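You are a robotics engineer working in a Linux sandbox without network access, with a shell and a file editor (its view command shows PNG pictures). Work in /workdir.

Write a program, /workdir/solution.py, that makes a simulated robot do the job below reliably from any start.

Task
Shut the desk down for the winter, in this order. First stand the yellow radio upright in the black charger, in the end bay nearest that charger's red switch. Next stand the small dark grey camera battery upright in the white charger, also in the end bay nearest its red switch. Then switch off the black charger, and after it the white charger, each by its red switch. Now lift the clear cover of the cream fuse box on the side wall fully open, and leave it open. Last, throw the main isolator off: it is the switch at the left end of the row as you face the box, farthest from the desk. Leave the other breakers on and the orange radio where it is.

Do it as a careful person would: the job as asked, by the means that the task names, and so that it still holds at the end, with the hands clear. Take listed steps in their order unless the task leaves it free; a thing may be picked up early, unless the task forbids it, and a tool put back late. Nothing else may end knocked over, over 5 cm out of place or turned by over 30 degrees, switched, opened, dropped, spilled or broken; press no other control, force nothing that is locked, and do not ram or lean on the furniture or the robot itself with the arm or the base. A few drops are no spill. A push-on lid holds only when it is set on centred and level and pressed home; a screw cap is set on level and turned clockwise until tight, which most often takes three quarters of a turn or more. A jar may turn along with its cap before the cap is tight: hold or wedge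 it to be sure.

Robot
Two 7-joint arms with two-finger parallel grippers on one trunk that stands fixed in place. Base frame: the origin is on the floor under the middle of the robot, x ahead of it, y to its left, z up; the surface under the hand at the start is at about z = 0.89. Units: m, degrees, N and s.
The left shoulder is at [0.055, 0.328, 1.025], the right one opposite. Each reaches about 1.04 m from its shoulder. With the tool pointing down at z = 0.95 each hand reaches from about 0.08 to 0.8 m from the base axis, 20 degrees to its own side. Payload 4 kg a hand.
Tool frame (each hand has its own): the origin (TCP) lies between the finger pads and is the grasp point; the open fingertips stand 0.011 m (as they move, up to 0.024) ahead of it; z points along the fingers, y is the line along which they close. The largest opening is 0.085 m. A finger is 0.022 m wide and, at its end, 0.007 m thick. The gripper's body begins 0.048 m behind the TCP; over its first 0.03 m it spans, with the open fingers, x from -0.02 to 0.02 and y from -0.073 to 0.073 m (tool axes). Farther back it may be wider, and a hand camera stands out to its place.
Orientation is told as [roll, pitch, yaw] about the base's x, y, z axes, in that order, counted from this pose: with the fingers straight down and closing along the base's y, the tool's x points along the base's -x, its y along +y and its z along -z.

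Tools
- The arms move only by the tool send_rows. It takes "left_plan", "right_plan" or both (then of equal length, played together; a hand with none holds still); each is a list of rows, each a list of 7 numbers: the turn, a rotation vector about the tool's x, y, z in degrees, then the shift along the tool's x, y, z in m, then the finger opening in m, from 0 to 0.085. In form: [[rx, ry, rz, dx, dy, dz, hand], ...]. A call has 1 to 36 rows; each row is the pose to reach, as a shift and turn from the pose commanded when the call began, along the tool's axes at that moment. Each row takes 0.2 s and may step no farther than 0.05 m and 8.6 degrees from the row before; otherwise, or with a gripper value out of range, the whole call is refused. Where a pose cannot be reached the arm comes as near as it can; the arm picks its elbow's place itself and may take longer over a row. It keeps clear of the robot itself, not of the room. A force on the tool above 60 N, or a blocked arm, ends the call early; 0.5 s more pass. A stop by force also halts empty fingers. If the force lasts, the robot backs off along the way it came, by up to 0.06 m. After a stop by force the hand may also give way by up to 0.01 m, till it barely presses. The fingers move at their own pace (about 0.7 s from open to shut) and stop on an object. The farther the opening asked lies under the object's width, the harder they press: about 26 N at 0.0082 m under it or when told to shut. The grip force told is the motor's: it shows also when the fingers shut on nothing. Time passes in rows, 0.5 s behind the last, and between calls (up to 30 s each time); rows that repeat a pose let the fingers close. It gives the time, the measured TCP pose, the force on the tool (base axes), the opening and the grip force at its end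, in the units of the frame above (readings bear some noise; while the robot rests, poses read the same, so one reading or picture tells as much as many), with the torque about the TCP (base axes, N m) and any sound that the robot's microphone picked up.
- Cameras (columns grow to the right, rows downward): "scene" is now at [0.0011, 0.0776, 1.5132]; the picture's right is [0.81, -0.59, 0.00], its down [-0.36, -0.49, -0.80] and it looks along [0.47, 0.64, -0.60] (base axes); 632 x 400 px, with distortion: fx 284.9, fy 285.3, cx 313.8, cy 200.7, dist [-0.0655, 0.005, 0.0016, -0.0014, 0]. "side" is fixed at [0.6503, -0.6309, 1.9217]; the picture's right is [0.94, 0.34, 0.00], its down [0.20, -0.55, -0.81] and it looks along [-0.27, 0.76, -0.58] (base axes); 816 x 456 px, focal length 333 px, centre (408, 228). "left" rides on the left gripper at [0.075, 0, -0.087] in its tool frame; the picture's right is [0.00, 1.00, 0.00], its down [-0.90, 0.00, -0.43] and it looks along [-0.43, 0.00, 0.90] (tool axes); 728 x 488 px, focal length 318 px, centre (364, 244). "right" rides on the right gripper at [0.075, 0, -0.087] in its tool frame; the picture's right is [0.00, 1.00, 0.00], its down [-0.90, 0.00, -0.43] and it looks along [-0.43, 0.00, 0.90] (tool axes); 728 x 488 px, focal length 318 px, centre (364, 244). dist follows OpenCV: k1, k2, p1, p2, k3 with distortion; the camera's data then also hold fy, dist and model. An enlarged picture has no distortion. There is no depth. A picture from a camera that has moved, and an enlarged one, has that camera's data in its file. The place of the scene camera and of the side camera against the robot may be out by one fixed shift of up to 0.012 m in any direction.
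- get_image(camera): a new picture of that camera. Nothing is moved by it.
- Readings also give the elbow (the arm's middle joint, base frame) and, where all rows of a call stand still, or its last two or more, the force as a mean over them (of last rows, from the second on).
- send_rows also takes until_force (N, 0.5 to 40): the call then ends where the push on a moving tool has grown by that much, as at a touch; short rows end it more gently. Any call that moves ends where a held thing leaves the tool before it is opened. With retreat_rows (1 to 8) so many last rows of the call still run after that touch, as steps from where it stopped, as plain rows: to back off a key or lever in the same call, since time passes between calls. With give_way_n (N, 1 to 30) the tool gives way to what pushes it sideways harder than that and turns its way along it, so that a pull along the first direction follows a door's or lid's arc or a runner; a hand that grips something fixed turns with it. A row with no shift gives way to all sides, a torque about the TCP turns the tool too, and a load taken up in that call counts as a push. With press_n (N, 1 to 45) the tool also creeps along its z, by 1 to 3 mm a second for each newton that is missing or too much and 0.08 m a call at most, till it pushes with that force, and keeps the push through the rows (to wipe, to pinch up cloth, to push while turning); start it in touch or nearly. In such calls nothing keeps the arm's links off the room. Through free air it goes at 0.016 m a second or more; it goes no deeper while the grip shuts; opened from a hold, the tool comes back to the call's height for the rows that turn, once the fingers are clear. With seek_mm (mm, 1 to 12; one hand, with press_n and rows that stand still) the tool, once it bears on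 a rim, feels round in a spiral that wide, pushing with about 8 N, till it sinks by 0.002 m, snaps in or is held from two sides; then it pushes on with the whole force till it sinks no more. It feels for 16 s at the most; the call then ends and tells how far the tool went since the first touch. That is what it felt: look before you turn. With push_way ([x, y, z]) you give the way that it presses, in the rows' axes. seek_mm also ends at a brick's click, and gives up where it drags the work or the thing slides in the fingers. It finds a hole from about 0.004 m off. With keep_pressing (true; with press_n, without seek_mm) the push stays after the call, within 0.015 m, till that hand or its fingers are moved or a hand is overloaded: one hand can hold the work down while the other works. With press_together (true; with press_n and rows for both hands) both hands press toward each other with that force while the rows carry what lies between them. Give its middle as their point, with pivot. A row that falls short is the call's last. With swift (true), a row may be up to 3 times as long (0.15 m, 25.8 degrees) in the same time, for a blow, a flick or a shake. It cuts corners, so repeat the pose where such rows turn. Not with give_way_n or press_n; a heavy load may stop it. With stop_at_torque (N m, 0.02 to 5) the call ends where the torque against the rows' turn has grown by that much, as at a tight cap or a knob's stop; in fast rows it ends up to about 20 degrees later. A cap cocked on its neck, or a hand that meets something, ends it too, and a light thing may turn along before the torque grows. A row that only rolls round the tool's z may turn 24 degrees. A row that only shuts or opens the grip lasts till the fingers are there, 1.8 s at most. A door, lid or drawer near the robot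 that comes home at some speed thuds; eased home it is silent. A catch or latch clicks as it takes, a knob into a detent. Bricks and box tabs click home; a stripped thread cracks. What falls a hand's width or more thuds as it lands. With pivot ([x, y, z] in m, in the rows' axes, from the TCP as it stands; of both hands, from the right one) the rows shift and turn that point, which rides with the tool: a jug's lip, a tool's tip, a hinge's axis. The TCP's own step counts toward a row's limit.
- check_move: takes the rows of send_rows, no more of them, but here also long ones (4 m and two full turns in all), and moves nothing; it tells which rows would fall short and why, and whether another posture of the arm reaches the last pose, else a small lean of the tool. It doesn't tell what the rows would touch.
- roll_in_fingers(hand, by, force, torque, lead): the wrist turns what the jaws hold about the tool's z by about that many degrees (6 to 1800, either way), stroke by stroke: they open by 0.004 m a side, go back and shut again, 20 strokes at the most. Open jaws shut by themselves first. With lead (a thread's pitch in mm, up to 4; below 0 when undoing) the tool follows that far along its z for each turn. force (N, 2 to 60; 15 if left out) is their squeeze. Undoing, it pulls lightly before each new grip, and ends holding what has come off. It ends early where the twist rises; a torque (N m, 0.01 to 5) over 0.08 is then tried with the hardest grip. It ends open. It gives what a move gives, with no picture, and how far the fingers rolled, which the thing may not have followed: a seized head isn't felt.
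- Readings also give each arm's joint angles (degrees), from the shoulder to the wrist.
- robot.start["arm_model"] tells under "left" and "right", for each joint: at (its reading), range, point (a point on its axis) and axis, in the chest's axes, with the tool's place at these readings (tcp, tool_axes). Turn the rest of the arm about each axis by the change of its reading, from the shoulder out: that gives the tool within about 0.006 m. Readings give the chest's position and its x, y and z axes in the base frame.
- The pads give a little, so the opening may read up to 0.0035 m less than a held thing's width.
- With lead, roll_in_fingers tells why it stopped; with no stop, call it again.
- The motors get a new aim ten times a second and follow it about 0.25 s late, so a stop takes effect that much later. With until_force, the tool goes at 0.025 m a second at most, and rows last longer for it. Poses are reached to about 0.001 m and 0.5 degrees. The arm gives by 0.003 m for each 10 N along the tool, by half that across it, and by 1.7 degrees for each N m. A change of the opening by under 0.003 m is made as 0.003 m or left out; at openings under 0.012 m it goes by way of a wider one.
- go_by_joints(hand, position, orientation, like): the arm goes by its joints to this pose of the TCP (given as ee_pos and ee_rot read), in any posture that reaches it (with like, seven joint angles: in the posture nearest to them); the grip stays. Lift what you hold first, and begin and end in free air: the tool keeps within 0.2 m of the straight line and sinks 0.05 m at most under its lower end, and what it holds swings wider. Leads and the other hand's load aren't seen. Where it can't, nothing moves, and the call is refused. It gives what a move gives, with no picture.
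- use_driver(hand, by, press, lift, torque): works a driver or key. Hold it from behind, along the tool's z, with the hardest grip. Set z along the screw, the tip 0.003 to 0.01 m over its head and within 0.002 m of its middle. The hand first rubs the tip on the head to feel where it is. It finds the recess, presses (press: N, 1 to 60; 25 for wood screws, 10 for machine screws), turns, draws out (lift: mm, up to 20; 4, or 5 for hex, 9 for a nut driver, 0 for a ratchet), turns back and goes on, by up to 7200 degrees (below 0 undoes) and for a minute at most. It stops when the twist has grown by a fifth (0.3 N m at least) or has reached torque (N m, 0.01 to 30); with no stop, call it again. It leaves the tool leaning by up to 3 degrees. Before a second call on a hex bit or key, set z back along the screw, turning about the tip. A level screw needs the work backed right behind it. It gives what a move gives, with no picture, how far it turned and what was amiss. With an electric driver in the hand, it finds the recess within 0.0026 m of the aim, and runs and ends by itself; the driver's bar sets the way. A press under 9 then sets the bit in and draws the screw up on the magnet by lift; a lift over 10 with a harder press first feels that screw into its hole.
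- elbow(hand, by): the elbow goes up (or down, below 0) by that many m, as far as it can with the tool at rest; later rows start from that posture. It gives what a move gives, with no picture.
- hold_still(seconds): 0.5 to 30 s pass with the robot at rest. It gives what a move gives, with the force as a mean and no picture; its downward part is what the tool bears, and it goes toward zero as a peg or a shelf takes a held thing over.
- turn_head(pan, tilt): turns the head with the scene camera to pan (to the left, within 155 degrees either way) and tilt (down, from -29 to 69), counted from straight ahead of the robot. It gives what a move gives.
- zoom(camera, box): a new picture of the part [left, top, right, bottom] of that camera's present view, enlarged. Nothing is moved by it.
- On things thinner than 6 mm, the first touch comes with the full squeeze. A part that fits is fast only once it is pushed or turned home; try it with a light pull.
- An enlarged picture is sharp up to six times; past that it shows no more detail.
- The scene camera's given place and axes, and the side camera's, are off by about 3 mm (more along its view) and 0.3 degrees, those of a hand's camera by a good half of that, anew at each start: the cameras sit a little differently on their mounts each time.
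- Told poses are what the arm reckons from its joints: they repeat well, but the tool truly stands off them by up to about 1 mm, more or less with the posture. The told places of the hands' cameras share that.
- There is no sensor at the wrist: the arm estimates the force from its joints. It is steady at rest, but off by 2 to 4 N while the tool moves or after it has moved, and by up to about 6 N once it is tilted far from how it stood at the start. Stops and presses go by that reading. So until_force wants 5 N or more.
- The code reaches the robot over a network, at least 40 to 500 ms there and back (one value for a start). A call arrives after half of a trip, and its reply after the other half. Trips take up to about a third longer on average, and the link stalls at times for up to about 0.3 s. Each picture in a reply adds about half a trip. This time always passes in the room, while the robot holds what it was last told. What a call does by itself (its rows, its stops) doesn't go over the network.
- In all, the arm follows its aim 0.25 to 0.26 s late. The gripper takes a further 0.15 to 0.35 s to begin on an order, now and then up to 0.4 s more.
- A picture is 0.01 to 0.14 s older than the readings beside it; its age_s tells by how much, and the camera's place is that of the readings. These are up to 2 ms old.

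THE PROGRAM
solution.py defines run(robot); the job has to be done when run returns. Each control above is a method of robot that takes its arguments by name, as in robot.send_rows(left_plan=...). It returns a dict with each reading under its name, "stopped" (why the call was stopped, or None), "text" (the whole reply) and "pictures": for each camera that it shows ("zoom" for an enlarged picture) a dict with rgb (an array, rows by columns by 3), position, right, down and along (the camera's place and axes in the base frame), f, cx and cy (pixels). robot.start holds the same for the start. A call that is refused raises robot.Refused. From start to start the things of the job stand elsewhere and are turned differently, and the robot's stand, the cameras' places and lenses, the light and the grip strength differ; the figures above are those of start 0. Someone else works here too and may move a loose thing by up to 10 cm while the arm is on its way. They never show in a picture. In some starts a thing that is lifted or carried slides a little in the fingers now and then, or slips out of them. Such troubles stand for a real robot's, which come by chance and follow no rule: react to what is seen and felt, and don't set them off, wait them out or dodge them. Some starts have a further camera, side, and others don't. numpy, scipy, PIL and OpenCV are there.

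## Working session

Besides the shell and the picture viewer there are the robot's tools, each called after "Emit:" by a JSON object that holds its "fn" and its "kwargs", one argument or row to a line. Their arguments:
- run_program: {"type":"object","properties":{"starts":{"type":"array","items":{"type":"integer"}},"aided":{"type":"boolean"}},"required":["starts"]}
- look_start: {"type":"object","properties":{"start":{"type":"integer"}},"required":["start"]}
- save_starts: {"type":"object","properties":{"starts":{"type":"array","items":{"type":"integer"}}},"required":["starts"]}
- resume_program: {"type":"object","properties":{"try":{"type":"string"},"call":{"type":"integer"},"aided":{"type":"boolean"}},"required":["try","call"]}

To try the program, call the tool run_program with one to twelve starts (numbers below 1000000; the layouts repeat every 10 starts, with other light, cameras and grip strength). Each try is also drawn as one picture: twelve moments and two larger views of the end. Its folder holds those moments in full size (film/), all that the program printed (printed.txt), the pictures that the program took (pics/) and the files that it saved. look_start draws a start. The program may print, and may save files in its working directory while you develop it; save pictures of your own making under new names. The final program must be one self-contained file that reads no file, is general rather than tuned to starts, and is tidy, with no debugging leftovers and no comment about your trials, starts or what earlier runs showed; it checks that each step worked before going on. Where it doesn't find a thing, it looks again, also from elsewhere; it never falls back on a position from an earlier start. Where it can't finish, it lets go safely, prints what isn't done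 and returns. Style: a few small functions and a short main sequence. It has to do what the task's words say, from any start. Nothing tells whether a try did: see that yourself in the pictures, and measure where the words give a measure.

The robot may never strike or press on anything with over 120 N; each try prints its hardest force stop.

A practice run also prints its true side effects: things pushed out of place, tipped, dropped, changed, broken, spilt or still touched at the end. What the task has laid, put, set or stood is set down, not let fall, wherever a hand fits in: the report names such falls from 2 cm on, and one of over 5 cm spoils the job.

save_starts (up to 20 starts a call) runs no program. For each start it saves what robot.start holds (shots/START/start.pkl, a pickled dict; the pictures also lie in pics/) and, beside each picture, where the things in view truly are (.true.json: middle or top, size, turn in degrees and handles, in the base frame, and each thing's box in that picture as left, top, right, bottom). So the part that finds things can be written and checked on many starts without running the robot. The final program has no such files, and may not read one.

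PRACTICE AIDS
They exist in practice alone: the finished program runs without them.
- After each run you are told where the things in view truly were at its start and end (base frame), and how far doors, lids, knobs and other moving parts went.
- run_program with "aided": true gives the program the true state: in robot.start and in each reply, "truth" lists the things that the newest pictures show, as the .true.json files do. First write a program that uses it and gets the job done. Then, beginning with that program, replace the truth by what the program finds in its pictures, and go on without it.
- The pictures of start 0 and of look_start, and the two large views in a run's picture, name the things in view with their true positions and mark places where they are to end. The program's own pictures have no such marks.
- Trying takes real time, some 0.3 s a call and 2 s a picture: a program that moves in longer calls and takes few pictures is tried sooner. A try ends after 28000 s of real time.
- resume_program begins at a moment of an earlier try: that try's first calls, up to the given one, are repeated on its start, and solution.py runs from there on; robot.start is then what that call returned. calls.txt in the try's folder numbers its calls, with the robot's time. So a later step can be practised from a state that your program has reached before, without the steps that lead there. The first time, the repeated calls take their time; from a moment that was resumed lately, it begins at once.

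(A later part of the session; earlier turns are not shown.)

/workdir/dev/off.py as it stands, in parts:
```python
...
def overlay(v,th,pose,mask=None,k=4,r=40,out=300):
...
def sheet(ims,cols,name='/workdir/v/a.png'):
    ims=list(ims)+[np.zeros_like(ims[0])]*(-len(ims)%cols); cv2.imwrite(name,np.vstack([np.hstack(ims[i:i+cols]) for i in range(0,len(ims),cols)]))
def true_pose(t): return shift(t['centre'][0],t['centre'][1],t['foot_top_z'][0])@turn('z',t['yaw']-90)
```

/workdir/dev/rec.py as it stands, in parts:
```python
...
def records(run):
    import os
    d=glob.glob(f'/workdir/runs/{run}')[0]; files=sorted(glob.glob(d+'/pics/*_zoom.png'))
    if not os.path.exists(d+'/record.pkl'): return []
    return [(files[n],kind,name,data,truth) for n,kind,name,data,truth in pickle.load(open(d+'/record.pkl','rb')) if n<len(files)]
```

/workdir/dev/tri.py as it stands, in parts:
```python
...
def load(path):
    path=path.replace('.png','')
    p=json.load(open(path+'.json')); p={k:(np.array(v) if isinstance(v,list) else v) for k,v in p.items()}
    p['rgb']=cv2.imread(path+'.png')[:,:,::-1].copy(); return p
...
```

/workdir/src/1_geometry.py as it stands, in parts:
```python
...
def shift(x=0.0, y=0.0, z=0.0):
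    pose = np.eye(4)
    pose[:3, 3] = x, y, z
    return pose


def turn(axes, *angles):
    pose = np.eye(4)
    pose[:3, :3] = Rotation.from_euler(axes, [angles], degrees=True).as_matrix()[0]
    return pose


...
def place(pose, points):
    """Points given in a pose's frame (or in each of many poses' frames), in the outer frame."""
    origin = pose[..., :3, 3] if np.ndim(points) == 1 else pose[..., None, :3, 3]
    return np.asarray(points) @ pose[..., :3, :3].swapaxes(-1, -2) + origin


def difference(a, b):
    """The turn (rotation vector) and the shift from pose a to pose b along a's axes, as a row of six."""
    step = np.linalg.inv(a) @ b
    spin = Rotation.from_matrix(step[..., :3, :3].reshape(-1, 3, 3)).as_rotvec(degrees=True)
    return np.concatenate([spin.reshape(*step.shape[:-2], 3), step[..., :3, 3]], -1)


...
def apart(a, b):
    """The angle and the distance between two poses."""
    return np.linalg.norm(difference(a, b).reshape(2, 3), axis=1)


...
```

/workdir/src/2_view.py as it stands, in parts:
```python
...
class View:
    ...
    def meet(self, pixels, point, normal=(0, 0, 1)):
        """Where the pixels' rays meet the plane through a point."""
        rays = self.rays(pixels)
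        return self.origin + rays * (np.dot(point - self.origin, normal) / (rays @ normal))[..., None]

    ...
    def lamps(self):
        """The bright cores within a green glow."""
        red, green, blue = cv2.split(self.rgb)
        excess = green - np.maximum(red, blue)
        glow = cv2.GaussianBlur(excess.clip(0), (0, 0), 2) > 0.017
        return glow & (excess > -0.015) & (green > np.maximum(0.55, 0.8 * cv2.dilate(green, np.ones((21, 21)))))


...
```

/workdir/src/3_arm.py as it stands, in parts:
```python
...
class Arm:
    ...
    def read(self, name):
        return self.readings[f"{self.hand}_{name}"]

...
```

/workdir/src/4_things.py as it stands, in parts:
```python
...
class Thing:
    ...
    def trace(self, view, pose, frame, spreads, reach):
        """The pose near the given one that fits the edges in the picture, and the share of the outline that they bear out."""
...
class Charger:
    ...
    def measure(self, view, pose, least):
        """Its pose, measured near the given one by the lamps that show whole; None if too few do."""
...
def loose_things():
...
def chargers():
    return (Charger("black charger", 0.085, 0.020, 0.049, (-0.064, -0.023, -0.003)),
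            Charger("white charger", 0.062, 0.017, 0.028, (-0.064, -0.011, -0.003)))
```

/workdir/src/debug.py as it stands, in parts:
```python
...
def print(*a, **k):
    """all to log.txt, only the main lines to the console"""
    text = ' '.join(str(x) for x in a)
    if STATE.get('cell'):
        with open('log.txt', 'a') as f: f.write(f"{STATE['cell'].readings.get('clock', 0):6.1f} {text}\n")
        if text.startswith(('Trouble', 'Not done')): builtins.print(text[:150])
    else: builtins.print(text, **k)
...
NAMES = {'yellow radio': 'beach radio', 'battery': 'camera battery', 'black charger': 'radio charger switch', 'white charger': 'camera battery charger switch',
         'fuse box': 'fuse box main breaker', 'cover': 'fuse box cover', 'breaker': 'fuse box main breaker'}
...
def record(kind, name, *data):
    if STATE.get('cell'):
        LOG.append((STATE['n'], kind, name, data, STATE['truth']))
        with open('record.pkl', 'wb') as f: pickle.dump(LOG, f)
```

```bash
cd /workdir; cat runs/014_start50/log.txt; ls runs/014_start50/pics | head -80
```

```text
   0.0    plan left e0 cost 1.3 own 0.0/0.0 of 8
   3.9    plan right e0 cost 2.4 own 0.0/0.0 of 8
   9.8    white charger: 3 lamps, err 1.1 [0.6971 0.1469 0.9143] yaw 90.3 tilt 0.0
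   9.8    white charger: 3 lamps, err 1.1 [0.6975 0.0849 0.9143] yaw 90.3 tilt 0.0
   9.8    battery: score 0.83 [0.2777 0.1966 0.8900] yaw 109.4 tilt 0.0 [0.83, 0.26, 0.21]
  12.4    yellow radio: score 0.55 [0.4162 0.2942 0.9180] yaw -141.5 tilt 90.0 [0.55, 0.41, 0.24]
  18.5    black charger: 3 lamps, err 1.3 [0.6953 0.5326 0.9139] yaw 90.1 tilt 0.0
  18.5    black charger: 4 lamps, err 1.4 [0.6999 0.4515 0.9105] yaw 90.3 tilt 0.0
  20.4    orange radio: score 0.65 [0.4764 0.5266 0.8900] yaw 87.1 tilt 0.0 [0.65, 0.2]
  20.4 Done: find the chargers.
  22.0    yellow radio: score 0.49 [0.4364 0.3135 0.8900] yaw -137.0 tilt 0.0 [0.49, 0.28, 0.27]
  22.0    orange radio: score 0.64 [0.4761 0.5262 0.8900] yaw 86.5 tilt 0.0 [0.64, 0.19]
  22.0    battery: score 0.94 [0.2797 0.1978 0.8900] yaw -68.9 tilt 0.0 [0.94, 0.39, 0.28, 0.26]
  22.0    plan left e0 cost 4.2 own 2.3/2.3 of 30
  28.4    yellow radio: score 0.61 [0.4357 0.3085 0.8900] yaw 48.5 tilt 0.0 [0.61]
  28.4       = yellow radio err [-0.2 -0.9  0. ] yaw -0.5 tilt 0.0/0 foot 0.89
  30.5    yellow radio: score 0.47 [0.4362 0.3085 0.8900] yaw -125.3 tilt 0.0 [0.47]
  30.5       = yellow radio err [-0.7 -1.1  0. ] yaw 5.7 tilt 0.0/0 foot 0.89
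  37.8       = yellow radio err [-0.9  0.9 -0.2] yaw 3.3 tilt 0.2/0 foot 0.951
  37.8    held 0.73
  37.8       = yellow radio err [-0.9 -0.1 -2.4] yaw 3.3 tilt 0.6/0 foot 0.951
  37.8    black charger: 2 lamps, err 0.2 [0.7003 0.4434 0.9121] yaw 90.3 tilt 0.0
  37.8       = black charger err [ 2.4  0.1 -2.9] yaw 0.3 now 50.0
  43.7    seated 1.5 F [-0.1, 1.5, 0.2]
  48.1    holds 0.56 [-0.1573, -2.2223, 1.584, 0.0025, -0.0008, 0.0011]
  48.1 Done: stand the yellow radio in the black charger.
  48.1    plan left e0 cost 1.5 own 0.0/0.0 of 8
  55.2    battery: score 0.88 [0.2787 0.1968 0.8900] yaw -69.6 tilt 0.0 [0.88, 0.34, 0.33, 0.32]
  55.2    plan left e0 cost 6.1 own 3.3/3.3 of 72
  71.3    battery: score 0.68 [0.2769 0.1899 0.8900] yaw 109.6 tilt 0.0 [0.68, 0.6, 0.16]
  71.3       = battery err [ 1.1 -0.3  0. ] yaw 0.6 tilt 0.0/0 foot 0.89
  73.5    battery: score 0.64 [0.2773 0.1898 0.8900] yaw 108.5 tilt 0.0 [0.64, 0.28, 0.16]
  73.5       = battery err [ 0.8 -0.   0. ] yaw -0.5 tilt 0.0/0 foot 0.89
  81.2       = battery err [ 0.6 -0.   4.9] yaw 0.2 tilt 0.3/0 foot 0.948
  81.2    held 0.94
  81.2       = battery err [-3.  -0.4 -3.6] yaw 0.2 tilt 0.8/0 foot 0.948
  81.2    white charger: 3 lamps, err 0.3 [0.6992 0.0783 0.9114] yaw 89.9 tilt 0.0
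  81.2       = white charger err [ 1.2  1.4 -3.6] yaw -0.1 now 50.0
  86.8    seated 0.7 F [0.3, 1.6, 1.9]
  91.0    holds 0.49 [1.9279, -21.5747, 0.6249, -0.0053, -0.0002, 0.0227]
  91.0 Trouble: the battery does not stand in its bay.
  91.0    plan left e0 cost 1.1 own 0.0/0.0 of 8
  99.0    battery: score 0.38 [0.1515 0.3608 0.9070] yaw 95.2 tilt 90.0 [0.38, 0.35, 0.3, 0.28]
  99.0    orange radio: score 0.69 [0.4762 0.5264 0.8900] yaw -93.0 tilt 0.0 [0.69, 0.19]
 101.2    battery: score 0.39 [0.7565 0.0655 0.8965] yaw -178.1 tilt 90.0 [0.39, 0.36, 0.25]
 103.6    battery: score 0.38 [0.7270 0.0895 0.8900] yaw -97.8 tilt 0.0 [0.38, 0.33, 0.24, 0.16]
 105.7    battery: score 0.36 [0.7530 0.0679 0.8965] yaw -175.4 tilt 90.0 [0.36, 0.31, 0.25]
 107.7    battery: score 0.44 [0.7255 0.0906 0.8900] yaw 85.3 tilt 0.0 [0.44, 0.34, 0.26]
 109.9    battery: score 0.38 [0.1564 0.3482 0.9070] yaw 94.3 tilt 90.0 [0.38, 0.35, 0.33, 0.33]
 112.4    battery: score 0.24 [0.2021 -0.4721 0.9070] yaw 75.3 tilt 90.0 [0.24, 0.1]
 118.1    plan left e0 cost 1.9 own 0.6/0.0 of 4
 124.8    battery: score 0.46 [0.4582 0.6089 0.8900] yaw 105.4 tilt 0.0 [0.46, 0.42]
 124.8    plan left e0 cost 1.9 own 0.0/0.0 of 4
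 131.8    battery: score 0.30 [0.4833 0.4696 0.8900] yaw -96.5 tilt 0.0 [0.3, 0.23]
 131.8 Trouble: the battery is nowhere to be seen.
 131.8    plan left e0 cost 1.2 own 0.0/0.0 of 8
 138.2    battery: score 0.41 [0.1512 0.3603 0.9070] yaw 95.8 tilt 90.0 [0.41, 0.38, 0.36, 0.29]
 138.2    orange radio: score 0.67 [0.4762 0.5262 0.8900] yaw 87.0 tilt 0.0 [0.67, 0.19]
 140.5    battery: score 0.36 [0.7343 0.0862 0.8900] yaw 75.3 tilt 0.0 [0.36, 0.36, 0.24]
 142.8    battery: score 0.40 [0.7279 0.0897 0.8900] yaw -97.6 tilt 0.0 [0.4, 0.26, 0.25, 0.16]
 144.9    battery: score 0.41 [0.7305 0.0877 0.8900] yaw 78.2 tilt 0.0 [0.41, 0.28, 0.24]
 146.9    battery: score 0.38 [0.7279 0.0908 0.8900] yaw -97.7 tilt 0.0 [0.38, 0.28, 0.24]
 149.1    battery: score 0.37 [0.1561 0.3483 0.9070] yaw 94.8 tilt 90.0 [0.37, 0.36, 0.34, 0.34]
 151.7    battery: score 0.23 [0.2022 -0.4719 0.9070] yaw 74.9 tilt 90.0 [0.23, 0.12]
 157.3    plan left e0 cost 2.0 own 0.2/0.0 of 4
 164.1    battery: score 0.40 [0.4213 0.5780 0.8900] yaw 142.8 tilt 0.0 [0.4, 0.33]
 164.1    plan left e0 cost 1.8 own 0.2/0.0 of 4
 170.7    battery: score 0.46 [0.5245 0.4869 0.8900] yaw 131.9 tilt 0.0 [0.46, 0.42]
 170.7 Trouble: the battery is nowhere to be seen.
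 170.7    plan left e0 cost 1.1 own 0.0/0.0 of 8
 177.5    battery: score 0.37 [0.7606 0.0686 0.8965] yaw -175.3 tilt 90.0 [0.37, 0.36, 0.34, 0.32]
 177.5    orange radio: score 0.62 [0.4761 0.5262 0.8900] yaw 86.9 tilt 0.0 [0.62, 0.18]
 179.8    battery: score 0.36 [0.7572 0.0654 0.8965] yaw -176.8 tilt 90.0 [0.36, 0.3, 0.27]
 182.1    battery: score 0.38 [0.7239 0.0893 0.8900] yaw -95.3 tilt 0.0 [0.38, 0.33, 0.25, 0.12]
 184.2    battery: score 0.34 [0.7533 0.0677 0.8965] yaw -174.7 tilt 90.0 [0.34, 0.3, 0.24]
 186.2    battery: score 0.44 [0.7260 0.0905 0.8900] yaw -96.5 tilt 0.0 [0.44, 0.34, 0.26]
 188.4    battery: score 0.40 [0.7294 0.0898 0.8900] yaw 80.6 tilt 0.0 [0.4, 0.37, 0.36, 0.35]
 190.9    battery: score 0.23 [0.1914 -0.5127 0.9070] yaw -104.9 tilt 90.0 [0.23, 0.11]
 192.9    battery: score 0.02 [0.6894 -0.1131 0.8900] yaw -152.6 tilt 0.0 [0.02]
 196.7    plan left e0 cost 2.2 own 0.2/0.0 of 4
 204.6    battery: score 0.38 [0.4228 0.5755 0.8900] yaw 144.2 tilt 0.0 [0.38, 0.34]
 204.6    plan left e0 cost 1.9 own 0.2/0.0 of 4
 211.1    battery: score 0.43 [0.5241 0.4871 0.8900] yaw 132.4 tilt 0.0 [0.43, 0.38]
 211.1 Trouble: the battery is nowhere to be seen.
 211.1    plan left e0 cost 1.1 own 0.0/0.0 of 8
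 217.7    battery: score 0.41 [0.1553 0.3185 0.9070] yaw -84.5 tilt 90.0 [0.41, 0.36, 0.33, 0.32]
 217.7    orange radio: score 0.65 [0.4762 0.5264 0.8900] yaw -93.3 tilt 0.0 [0.65, 0.2]
 220.1    battery: score 0.38 [0.7565 0.0656 0.8965] yaw -177.9 tilt 90.0 [0.38, 0.29, 0.24]
 222.6    battery: score 0.41 [0.7240 0.0893 0.8900] yaw -96.5 tilt 0.0 [0.41, 0.25, 0.24, 0.14]
 224.9    battery: score 0.39 [0.7531 0.0677 0.8965] yaw -175.0 tilt 90.0 [0.39, 0.34, 0.26]
 226.9    battery: score 0.33 [0.7561 0.0724 0.8965] yaw -172.3 tilt 90.0 [0.33, 0.29, 0.24]
 229.1    battery: score 0.38 [0.1574 0.3256 0.8900] yaw 100.7 tilt 0.0 [0.38, 0.38, 0.35, 0.29]
 231.7    battery: score 0.23 [0.1913 -0.5125 0.9070] yaw -105.3 tilt 90.0 [0.23, 0.13]
 233.8    battery: score 0.04 [0.7036 -0.1107 0.8900] yaw -149.6 tilt 0.0 [0.04, 0.04, 0.04]
 237.5    plan left e0 cost 2.3 own 0.2/0.0 of 4
 245.8    battery: score 0.41 [0.4190 0.5783 0.8900] yaw 144.1 tilt 0.0 [0.41, 0.34]
 245.8    plan left e0 cost 1.9 own 0.2/0.0 of 4
 252.7    battery: score 0.40 [0.5255 0.4866 0.8900] yaw 133.0 tilt 0.0 [0.4, 0.39]
 252.7 Trouble: the battery is nowhere to be seen.
 252.7 Not done: stand the battery in the white charger.
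 252.7 Not done: switch off the black charger.
 252.7 Not done: switch off the white charger.
 252.7 Not done: open the fuse box.
 252.7 Not done: throw the main isolator off.
 252.7 end real 580
000_left.json
000_left.png
000_right.json
000_right.png
000_scene.json
000_scene.png
000_side.json
000_side.png
005_zoom.json
005_zoom.png
007_zoom.json
007_zoom.png
010_zoom.json
010_zoom.png
012_zoom.json
012_zoom.png
014_zoom.json
014_zoom.png
017_zoom.json
017_zoom.png
019_zoom.json
019_zoom.png
022_zoom.json
022_zoom.png
024_zoom.json
024_zoom.png
029_zoom.json
029_zoom.png
030_zoom.json
030_zoom.png
037_zoom.json
037_zoom.png
041_zoom.json
041_zoom.png
047_zoom.json
047_zoom.png
050_zoom.json
050_zoom.png
055_zoom.json
055_zoom.png
056_zoom.json
056_zoom.png
062_zoom.json
062_zoom.png
066_zoom.json
066_zoom.png
068_zoom.json
068_zoom.png
071_zoom.json
071_zoom.png
073_zoom.json
073_zoom.png
075_zoom.json
075_zoom.png
078_zoom.json
078_zoom.png
080_zoom.json
080_zoom.png
082_zoom.json
082_zoom.png
085_zoom.json
085_zoom.png
087_zoom.json
087_zoom.png
091_zoom.json
091_zoom.png
094_zoom.json
094_zoom.png
097_zoom.json
097_zoom.png
100_zoom.json
100_zoom.png
102_zoom.json
102_zoom.png
104_zoom.json
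104_zoom.png
106_zoom.json
106_zoom.png
109_zoom.json
109_zoom.png
```

```bash
cd /workdir; cat dev/mont.py 2>/dev/null || cat mont.py; cd runs/014_start50/pics; python3 /workdir/mont.py /workdir/v/a.png 3 0.7 030_zoom.png 037_zoom.png 041_zoom.png 047_zoom.png 055_zoom.png 056_zoom.png 062_zoom.png 066_zoom.png 068_zoom.png; cat ../calls.txt | sed -n 20,75p | cut -c1-110
```

```text
import sys,cv2,numpy as np
out=sys.argv[1]; cols=int(sys.argv[2]); sc=float(sys.argv[3])
ims=[cv2.imread(f) for f in sys.argv[4:]]
h=max(i.shape[0] for i in ims); w=max(i.shape[1] for i in ims)
rows=(len(ims)+cols-1)//cols
M=np.zeros((rows*h,cols*w,3),np.uint8)
for k,i in enumerate(ims):
    M[k//cols*h:k//cols*h+i.shape[0],k%cols*w:k%cols*w+i.shape[1]]=i
cv2.imwrite(out,cv2.resize(M,None,fx=sc,fy=sc,interpolation=cv2.INTER_AREA if sc<1 else cv2.INTER_CUBIC))
20 30.7 s zoom
21 32.5 s send_rows
22 35.0 s send_rows
23 37.8 s send_rows
24 38.0 s zoom
25 38.3 s zoom
26 40.3 s send_rows
27 43.7 s send_rows
28 46.2 s send_rows
29 48.1 s send_rows
30 48.3 s zoom
31 53.7 s send_rows
32 55.2 s turn_head
33 55.4 s zoom
34 60.0 s send_rows
35 67.8 s send_rows
36 71.3 s send_rows
37 71.5 s zoom
38 73.5 s send_rows
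39 73.7 s zoom
40 75.4 s send_rows
41 77.9 s send_rows
42 81.2 s send_rows
43 81.3 s zoom
44 81.7 s zoom
45 83.5 s send_rows
46 86.8 s send_rows
47 89.1 s send_rows
48 91.0 s send_rows
49 91.2 s zoom
50 97.6 s send_rows
51 99.0 s turn_head
52 99.2 s zoom
53 101.2 s turn_head
54 101.3 s zoom
55 103.6 s turn_head
56 103.8 s zoom
57 105.7 s turn_head
58 105.9 s zoom
59 107.7 s turn_head
60 107.9 s zoom
61 109.9 s turn_head
62 110.1 s zoom
63 112.4 s turn_head
64 112.6 s zoom
65 114.4 s turn_head
66 114.6 s zoom
67 116.3 s turn_head
68 116.5 s zoom
69 118.1 s turn_head
70 118.3 s zoom
71 121.4 s send_rows
72 124.8 s send_rows
73 125.0 s zoom
74 131.8 s send_rows
75 132.0 s zoom
```

View /workdir/v/a.png

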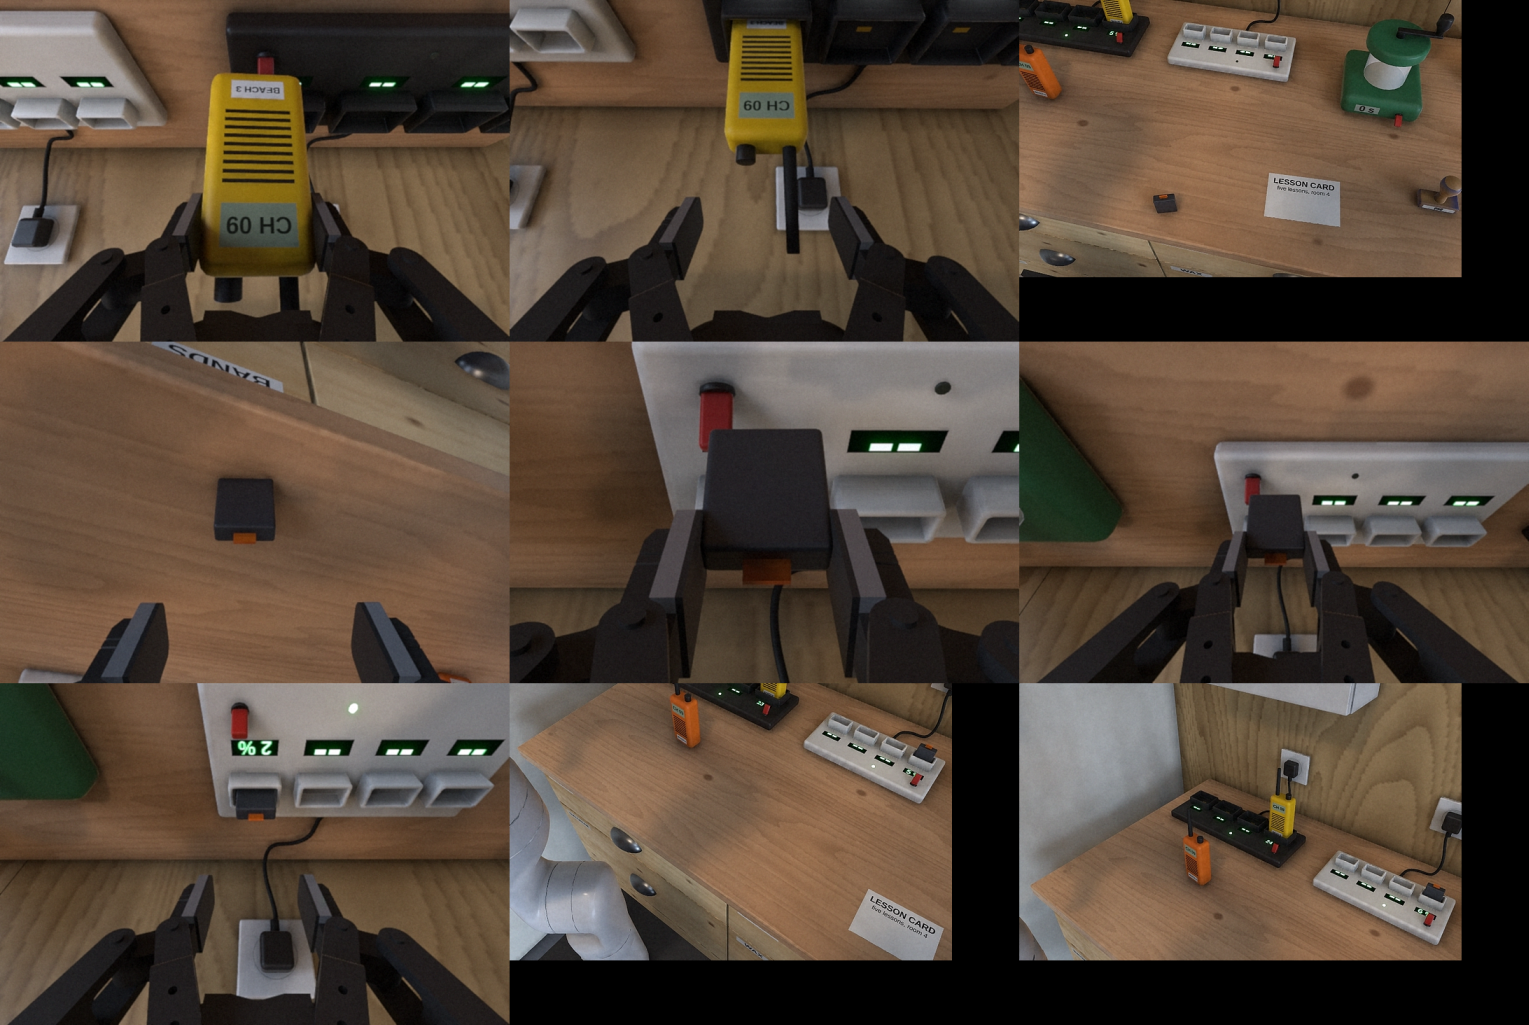

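```bash
cd /workdir/dev; cat off.py rec.py replay.py; python3 - <<'E'
import pickle
L=pickle.load(open('/workdir/runs/014_start50/record.pkl','rb'))
for n,kind,name,data,truth in L:
    if kind in('held','holds','refit'):
        print(n,kind,name,[ (t['name'],t.get('centre'),t.get('tilt'),t.get('yaw')) for t in truth if t['name'] in ('camera battery','beach radio')])
print([t for t in truth if t['name']=='camera battery'])
E
```

```text
import pickle,sys,glob,json,numpy as np
for _f in sorted(glob.glob('/workdir/src/[0-9]_*.py'))+['/workdir/src/debug.py']: exec(compile(open(_f).read(),_f,'exec'))
np.set_printoptions(precision=4,suppress=True,linewidth=200)
class Fake:
    def __init__(s,n): s.start=pickle.load(open(f'/workdir/shots/{n}/start.pkl','rb'))
I=np.eye(4)
def pic(path):
    path=path.replace('.png',''); p=json.load(open(path+'.json')); p['rgb']=cv2.imread(path+'.png')[:,:,::-1].copy(); return View(p)
def truth(n):
    T={}
    for f in glob.glob(f'/workdir/shots/{n%10}/pics/*.true.json')+glob.glob(f'/workdir/shots/{n%10+10}/pics/*.true.json'):
        for t in json.load(open(f))['things']:
            L=T.setdefault(t['name'],[])
            if not any(np.allclose(t.get('centre',t.get('top')),u.get('centre',u.get('top')),atol=.01) for u in L): L.append(t)
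    return T
def overlay(v,th,pose,mask=None,k=4,r=40,out=300):
    c=v.pixels(th.middle(pose)); im=(v.rgb[:,:,::-1]*255).astype(np.uint8).copy(); k=out/(2*r)
    M=np.array([[k,0,out/2-k*c[0]],[0,k,out/2-k*c[1]]]); a=cv2.warpAffine(np.clip(im*1.5,0,255).astype(np.uint8),M,(out,out),flags=cv2.INTER_LINEAR)
    if mask is not None:
        m=cv2.warpAffine(mask.astype(np.uint8)*255,M,(out,out),flags=cv2.INTER_LINEAR)>127
        cv2.drawContours(a,cv2.findContours(m.astype(np.uint8),cv2.RETR_LIST,cv2.CHAIN_APPROX_NONE)[0],-1,(0,255,0),1)
    S=np.random.default_rng(0).normal(size=(200,3)); S/=np.linalg.norm(S,axis=1,keepdims=True)
    P=v.pixels(place(pose,(th.corners(th.rounding)[:,None]+S*th.rounding).reshape(-1,3)))@M[:,:2].T+M[:,2]
    cv2.polylines(a,[cv2.convexHull((P*8).astype(np.int32))],True,(255,0,255),1,cv2.LINE_AA,3); return a
def sheet(ims,cols,name='/workdir/v/a.png'):
    ims=list(ims)+[np.zeros_like(ims[0])]*(-len(ims)%cols); cv2.imwrite(name,np.vstack([np.hstack(ims[i:i+cols]) for i in range(0,len(ims),cols)]))
def true_pose(t): return shift(t['centre'][0],t['centre'][1],t['foot_top_z'][0])@turn('z',t['yaw']-90)
exec(open('/workdir/dev/sim.py').read())
def records(run):
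    import os
    d=glob.glob(f'/workdir/runs/{run}')[0]; files=sorted(glob.glob(d+'/pics/*_zoom.png'))
    if not os.path.exists(d+'/record.pkl'): return []
    return [(files[n],kind,name,data,truth) for n,kind,name,data,truth in pickle.load(open(d+'/record.pkl','rb')) if n<len(files)]
exec(open('/workdir/dev/rec.py').read())
# replay all finds: prints misses (thing in view by truth) and errors
def rows(run):
    th={t.name:t for t in loose_things()}; seen=set()
    for f,kind,name,data,truth in records(run):
        if kind!='find' or (f,name) in seen: continue
        seen.add((f,name)); v=pic(f); t=th[name]; t.pose=data[0]; buf=io.StringIO()
        with contextlib.redirect_stdout(buf): ok=t.find(v)
        sc=float(buf.getvalue().split('score ')[1].split()[0]) if 'score' in buf.getvalue() else 0
        n=int(f.split('start')[1].split('/')[0]); O=place(room(n),[.478,.52,.982])
        c=[u for u in truth if u['name']==('camera battery' if name=='battery' else 'beach radio') and (name=='battery' or (dist(u['centre'],O)<.02)==(name=='orange radio'))]
        px=v.pixels(np.array(c[0]['centre'])) if c else None
        inside=c and (px>25).all() and (px<v.size-25).all()
        tag=f.split('/')[3][:3]+'_'+str(n)+'/'+f.split('/')[-1][:3]
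        hand=v.origin[2]<1.4
        if ok and c:
            e=(place(t.pose,[0,0,.021 if name=='battery' else .092])-c[0]['centre'])*1000; y=(bearing(t.pose[:3,1])-c[0]['yaw']+90)%180-90
            yield tag,name,'ok' if np.linalg.norm(e)<25 and abs(y)<15 and (t.pose[2,2]>.9)==(c[0].get('tilt',0)<20) else 'WRONG',hand,sc,e,y
        elif ok: yield tag,name,'FALSE',hand,sc,None,None
        elif inside: yield tag,name,'miss',hand,sc,None,None
        else: yield tag,name,'none',hand,sc,None,None
if __name__=='__main__':
    A=[r for run in sys.argv[1:] for d in sorted(glob.glob('/workdir/runs/'+run)) for r in rows(d.split('/')[-1])]
    for name in('yellow radio','orange radio','battery'):
        for hand in(False,True):
            B=[r for r in A if r[1]==name and r[3]==hand]; ok=[r for r in B if r[2]=='ok']
            if ok: print(name,'hand' if hand else 'head',len(ok),'ok; min score',np.sort([r[4] for r in ok])[:3],'max none',max([r[4] for r in B if r[2]=='none']+[0]),'err rms',np.sqrt(np.mean([r[5]**2 for r in ok],0)).round(1),'yaw max',np.abs([r[6] for r in ok]).max().round(1))
            bad=[f'{r[0]} {r[2]} {r[4]}' for r in B if r[2] not in('ok','none')]
            if bad: print('    ',name,'hand' if hand else 'head','; '.join(bad[:14]),len(bad))
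9 held yellow radio [('beach radio', [0.624, 0.412, 1.043], 0, -93.0), ('camera battery', [0.278, 0.19, 0.911], 0, 109.0), ('beach radio', [0.478, 0.52, 0.982], 0, -95.0)]
10 refit black charger [('beach radio', [0.624, 0.412, 1.042], 0, -93.0), ('camera battery', [0.278, 0.19, 0.911], 0, 109.0), ('beach radio', [0.478, 0.52, 0.982], 0, -95.0)]
11 holds yellow radio [('beach radio', [0.699, 0.443, 1.007], 0, -90.0), ('camera battery', [0.278, 0.19, 0.911], 0, 109.0), ('beach radio', [0.478, 0.52, 0.982], 0, -95.0)]
15 held battery [('beach radio', [0.699, 0.443, 1.007], 0, -90.0), ('camera battery', [0.623, 0.084, 0.97], 0, 90.0)]
16 refit white charger [('beach radio', [0.699, 0.443, 1.007], 0, -90.0), ('camera battery', [0.623, 0.084, 0.969], 0, 90.0)]
17 holds battery [('beach radio', [0.699, 0.443, 1.007], 0, -90.0), ('camera battery', [0.697, 0.078, 0.936], 0, 90.0)]
[{'name': 'camera battery', 'centre': [0.697, 0.078, 0.936], 'size': [0.034, 0.013, 0.042], 'yaw': 90.0, 'tilt': 0, 'foot_top_z': [0.915, 0.957]}]
```

```bash
cd /workdir/dev; cat > t20.py <<'E'
exec(open('/workdir/dev/rec.py').read())
ims=[]
for run in sys.argv[1:]:
  for d in sorted(glob.glob('/workdir/runs/'+run)):
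    th={t.name:t for t in loose_things()}
    for f,kind,name,data,truth in records(d.split('/')[-1]):
        if kind!='held': continue
        v=pic(f); t=th[name]; prior,tool=data
        c=min([u for u in truth if u['name']==NAMES[name]],key=lambda u:dist(u['centre'],prior[:3,3]))
        tp=true_pose(c)
        pose,share=t.trace(v,prior,tool,[0,3,0,0.003,0.002,0.003],0.007)
        print(f,name,round(share,2),'fit-true',(difference(tp if apart(tp,pose)[0]<90 else tp@turn('z',180),pose)*[1,1,1,1000,1000,1000]).round(1), 'cam',(v.origin-tp[:3,3]).round(3))
        ims+=[overlay(v,t,p,r=200,out=480) for p in(prior,pose,tp)]
sheet(ims,3)
E
python3 t20.py 014_start50
```

```text
/workdir/runs/014_start50/pics/029_zoom.png yellow radio 0.73 fit-true [-0.2  0.6  3.3 -1.8 -0.4 -2.4] cam [-0.121 -0.002  0.101]
/workdir/runs/014_start50/pics/055_zoom.png battery 0.94 fit-true [ 0.2 -0.8  0.2 -2.7 -0.3 -2.7] cam [-0.11  -0.     0.103]
```

View /workdir/v/a.png

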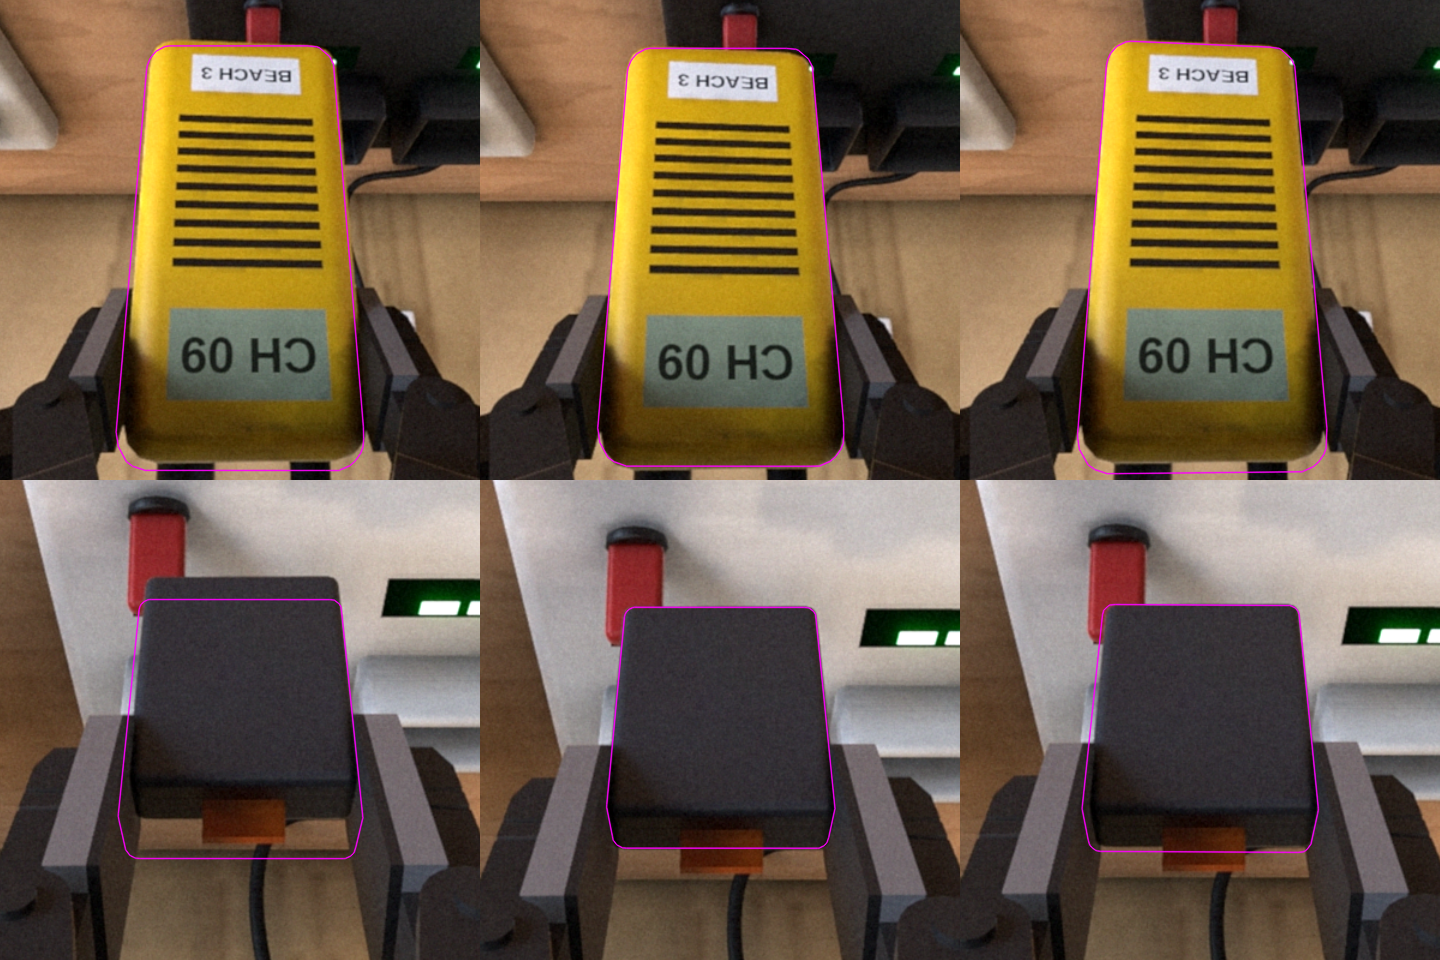

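```bash
cd /workdir/dev; cat > t21.py <<'E'
exec(open('/workdir/dev/rec.py').read())
b,w=chargers()
ims=[]
for f in ['066','068','071','073','075']:
    v=pic(f'/workdir/runs/014_start50/pics/{f}_zoom.png')
    for c,y in((b,.443),(w,.077)):
        c.pose=shift(.698,y,.915)
        p=c.measure(v,c.pose,2)
        pose=c.pose if p is None else p
        spots = view = place(np.linalg.inv(pose), v.meet(np.argwhere(v.lamps())[:, ::-1], place(pose, c.lamps()[0])))
        for l in c.lamps():
            n=spots[np.linalg.norm(spots-l,axis=1)<.5*c.pitch]
            if len(n): print(f,c.name,len(n),(n.std(0)*1000).round(1),(np.ptp(n,axis=0)*1000).round(1),((n.mean(0)-l)*1000).round(1))
        n=spots[np.linalg.norm(spots-[-.06,1.5*c.pitch,0],axis=1)<.02]
        if len(n): print('   LED',n.mean(0),len(n))
v=pic(f'/workdir/runs/014_start50/pics/066_zoom.png')
im=(v.rgb[:,:,::-1]*255).astype(np.uint8).copy(); im2=im.copy(); im2[v.lamps()]=(255,0,255)
cv2.imwrite('/workdir/v/a.png',cv2.resize(np.vstack([im[:200,260:],im2[:200,260:]]),None,fx=2,fy=2))
E
python3 t21.py
```

```text
066 black charger 18 [3.6 4.6 0. ] [ 9.8 13.6  0. ] [-4.6 16.1  0. ]
066 black charger 13 [1.  6.3 0. ] [ 3.3 18.9  0. ] [-1.1  7.6  0. ]
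   LED [-0.0661  0.1152 -0.0025] 7
   white charger: 4 lamps, err 10.8 [0.7022 0.0872 0.9139] yaw 90.6 tilt 0.0
066 white charger 24 [3.1 5.6 0. ] [10.4 16.5  0. ] [-0.2 14.8  0. ]
066 white charger 26 [1.2 6.4 0. ] [ 4.2 20.4  0. ] [2.1 9.1 0. ]
066 white charger 23 [1.1 6.3 0. ] [ 4.  20.1  0. ] [1.5 8.6 0. ]
066 white charger 19 [1.1 6.5 0. ] [ 3.8 20.1  0. ] [1.1 9.8 0. ]
   black charger: 3 lamps, err 3.8 [0.7077 0.4632 0.9020] yaw 89.2 tilt 0.0
068 black charger 13 [3.5 5.6 0. ] [10.3 14.5  0. ] [0.4 3.6 0. ]
068 black charger 22 [16.5 12.   0. ] [39.2 36.2  0. ] [-9.7  4.5  0. ]
068 black charger 13 [1.3 6.8 0. ] [ 3.8 20.7  0. ] [ 0.9 -2.8  0. ]
068 black charger 11 [1.2 6.2 0. ] [ 3.9 18.4  0. ] [-1. -1.  0.]
   white charger: 4 lamps, err 8.8 [0.7033 0.0854 0.9128] yaw 90.2 tilt 0.0
068 white charger 29 [3.2 6.3 0. ] [10.5 17.8  0. ] [ 0.  12.1  0. ]
068 white charger 25 [1.1 6.6 0. ] [ 3.8 20.3  0. ] [3.  7.6 0. ]
068 white charger 22 [1.1 6.7 0. ] [ 4.  20.6  0. ] [2.4 7.5 0. ]
068 white charger 22 [1.2 6.9 0. ] [ 4.  20.9  0. ] [1.9 7.2 0. ]
   white charger: 3 lamps, err 0.4 [0.6964 0.0833 0.9148] yaw 90.4 tilt 0.0
071 white charger 11 [3.1 3.9 0. ] [ 9.9 11.6  0. ] [-2.7  7.4  0. ]
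071 white charger 25 [1.2 6.6 0. ] [ 4.6 21.3  0. ] [0.1 0.2 0. ]
071 white charger 25 [1.2 6.7 0. ] [ 4.4 19.7  0. ] [-0.1 -0.2  0. ]
071 white charger 28 [1.2 6.6 0. ] [ 4.4 20.4  0. ] [0. 0. 0.]
   black charger: 3 lamps, err 1.2 [0.6960 0.4477 0.9143] yaw 90.3 tilt 0.0
073 black charger 18 [2.9 4.3 0. ] [ 9. 13.  0.] [-4.2  8.9  0. ]
073 black charger 30 [15.5 11.7  0. ] [38.5 35.3  0. ] [-9.9  6.9  0. ]
073 black charger 17 [1.2 6.6 0. ] [ 3.6 20.1  0. ] [0.1 0.8 0. ]
073 black charger 18 [1.2 6.6 0. ] [ 3.8 20.7  0. ] [-0.6 -1.4  0. ]
   LED [-0.0643  0.1092 -0.0025] 4
   white charger: 4 lamps, err 8.7 [0.6986 0.0847 0.9132] yaw 89.6 tilt 0.0
073 white charger 21 [3.3 5.5 0. ] [11.3 16.3  0. ] [-2.8 12.9  0. ]
073 white charger 21 [1.1 6.5 0. ] [ 3.9 20.8  0. ] [-0.   6.6  0. ]
073 white charger 19 [1.1 6.4 0. ] [ 3.7 19.8  0. ] [0.  8.1 0. ]
073 white charger 21 [1.2 6.5 0. ] [ 4.3 20.3  0. ] [-1.2  5.6  0. ]
   white charger: 3 lamps, err 0.6 [0.6972 0.0851 0.9145] yaw 90.3 tilt 0.0
075 white charger 16 [2.7 4.2 0. ] [ 9.2 13.3  0. ] [-2.2  6.9  0. ]
075 white charger 25 [1.2 6.2 0. ] [ 4.3 20.1  0. ] [0.  0.1 0. ]
075 white charger 24 [1.2 6.4 0. ] [ 4.2 19.8  0. ] [0.1 0.3 0. ]
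075 white charger 26 [1.2 6.7 0. ] [ 4.5 20.8  0. ] [-0.1 -0.3  0. ]
```

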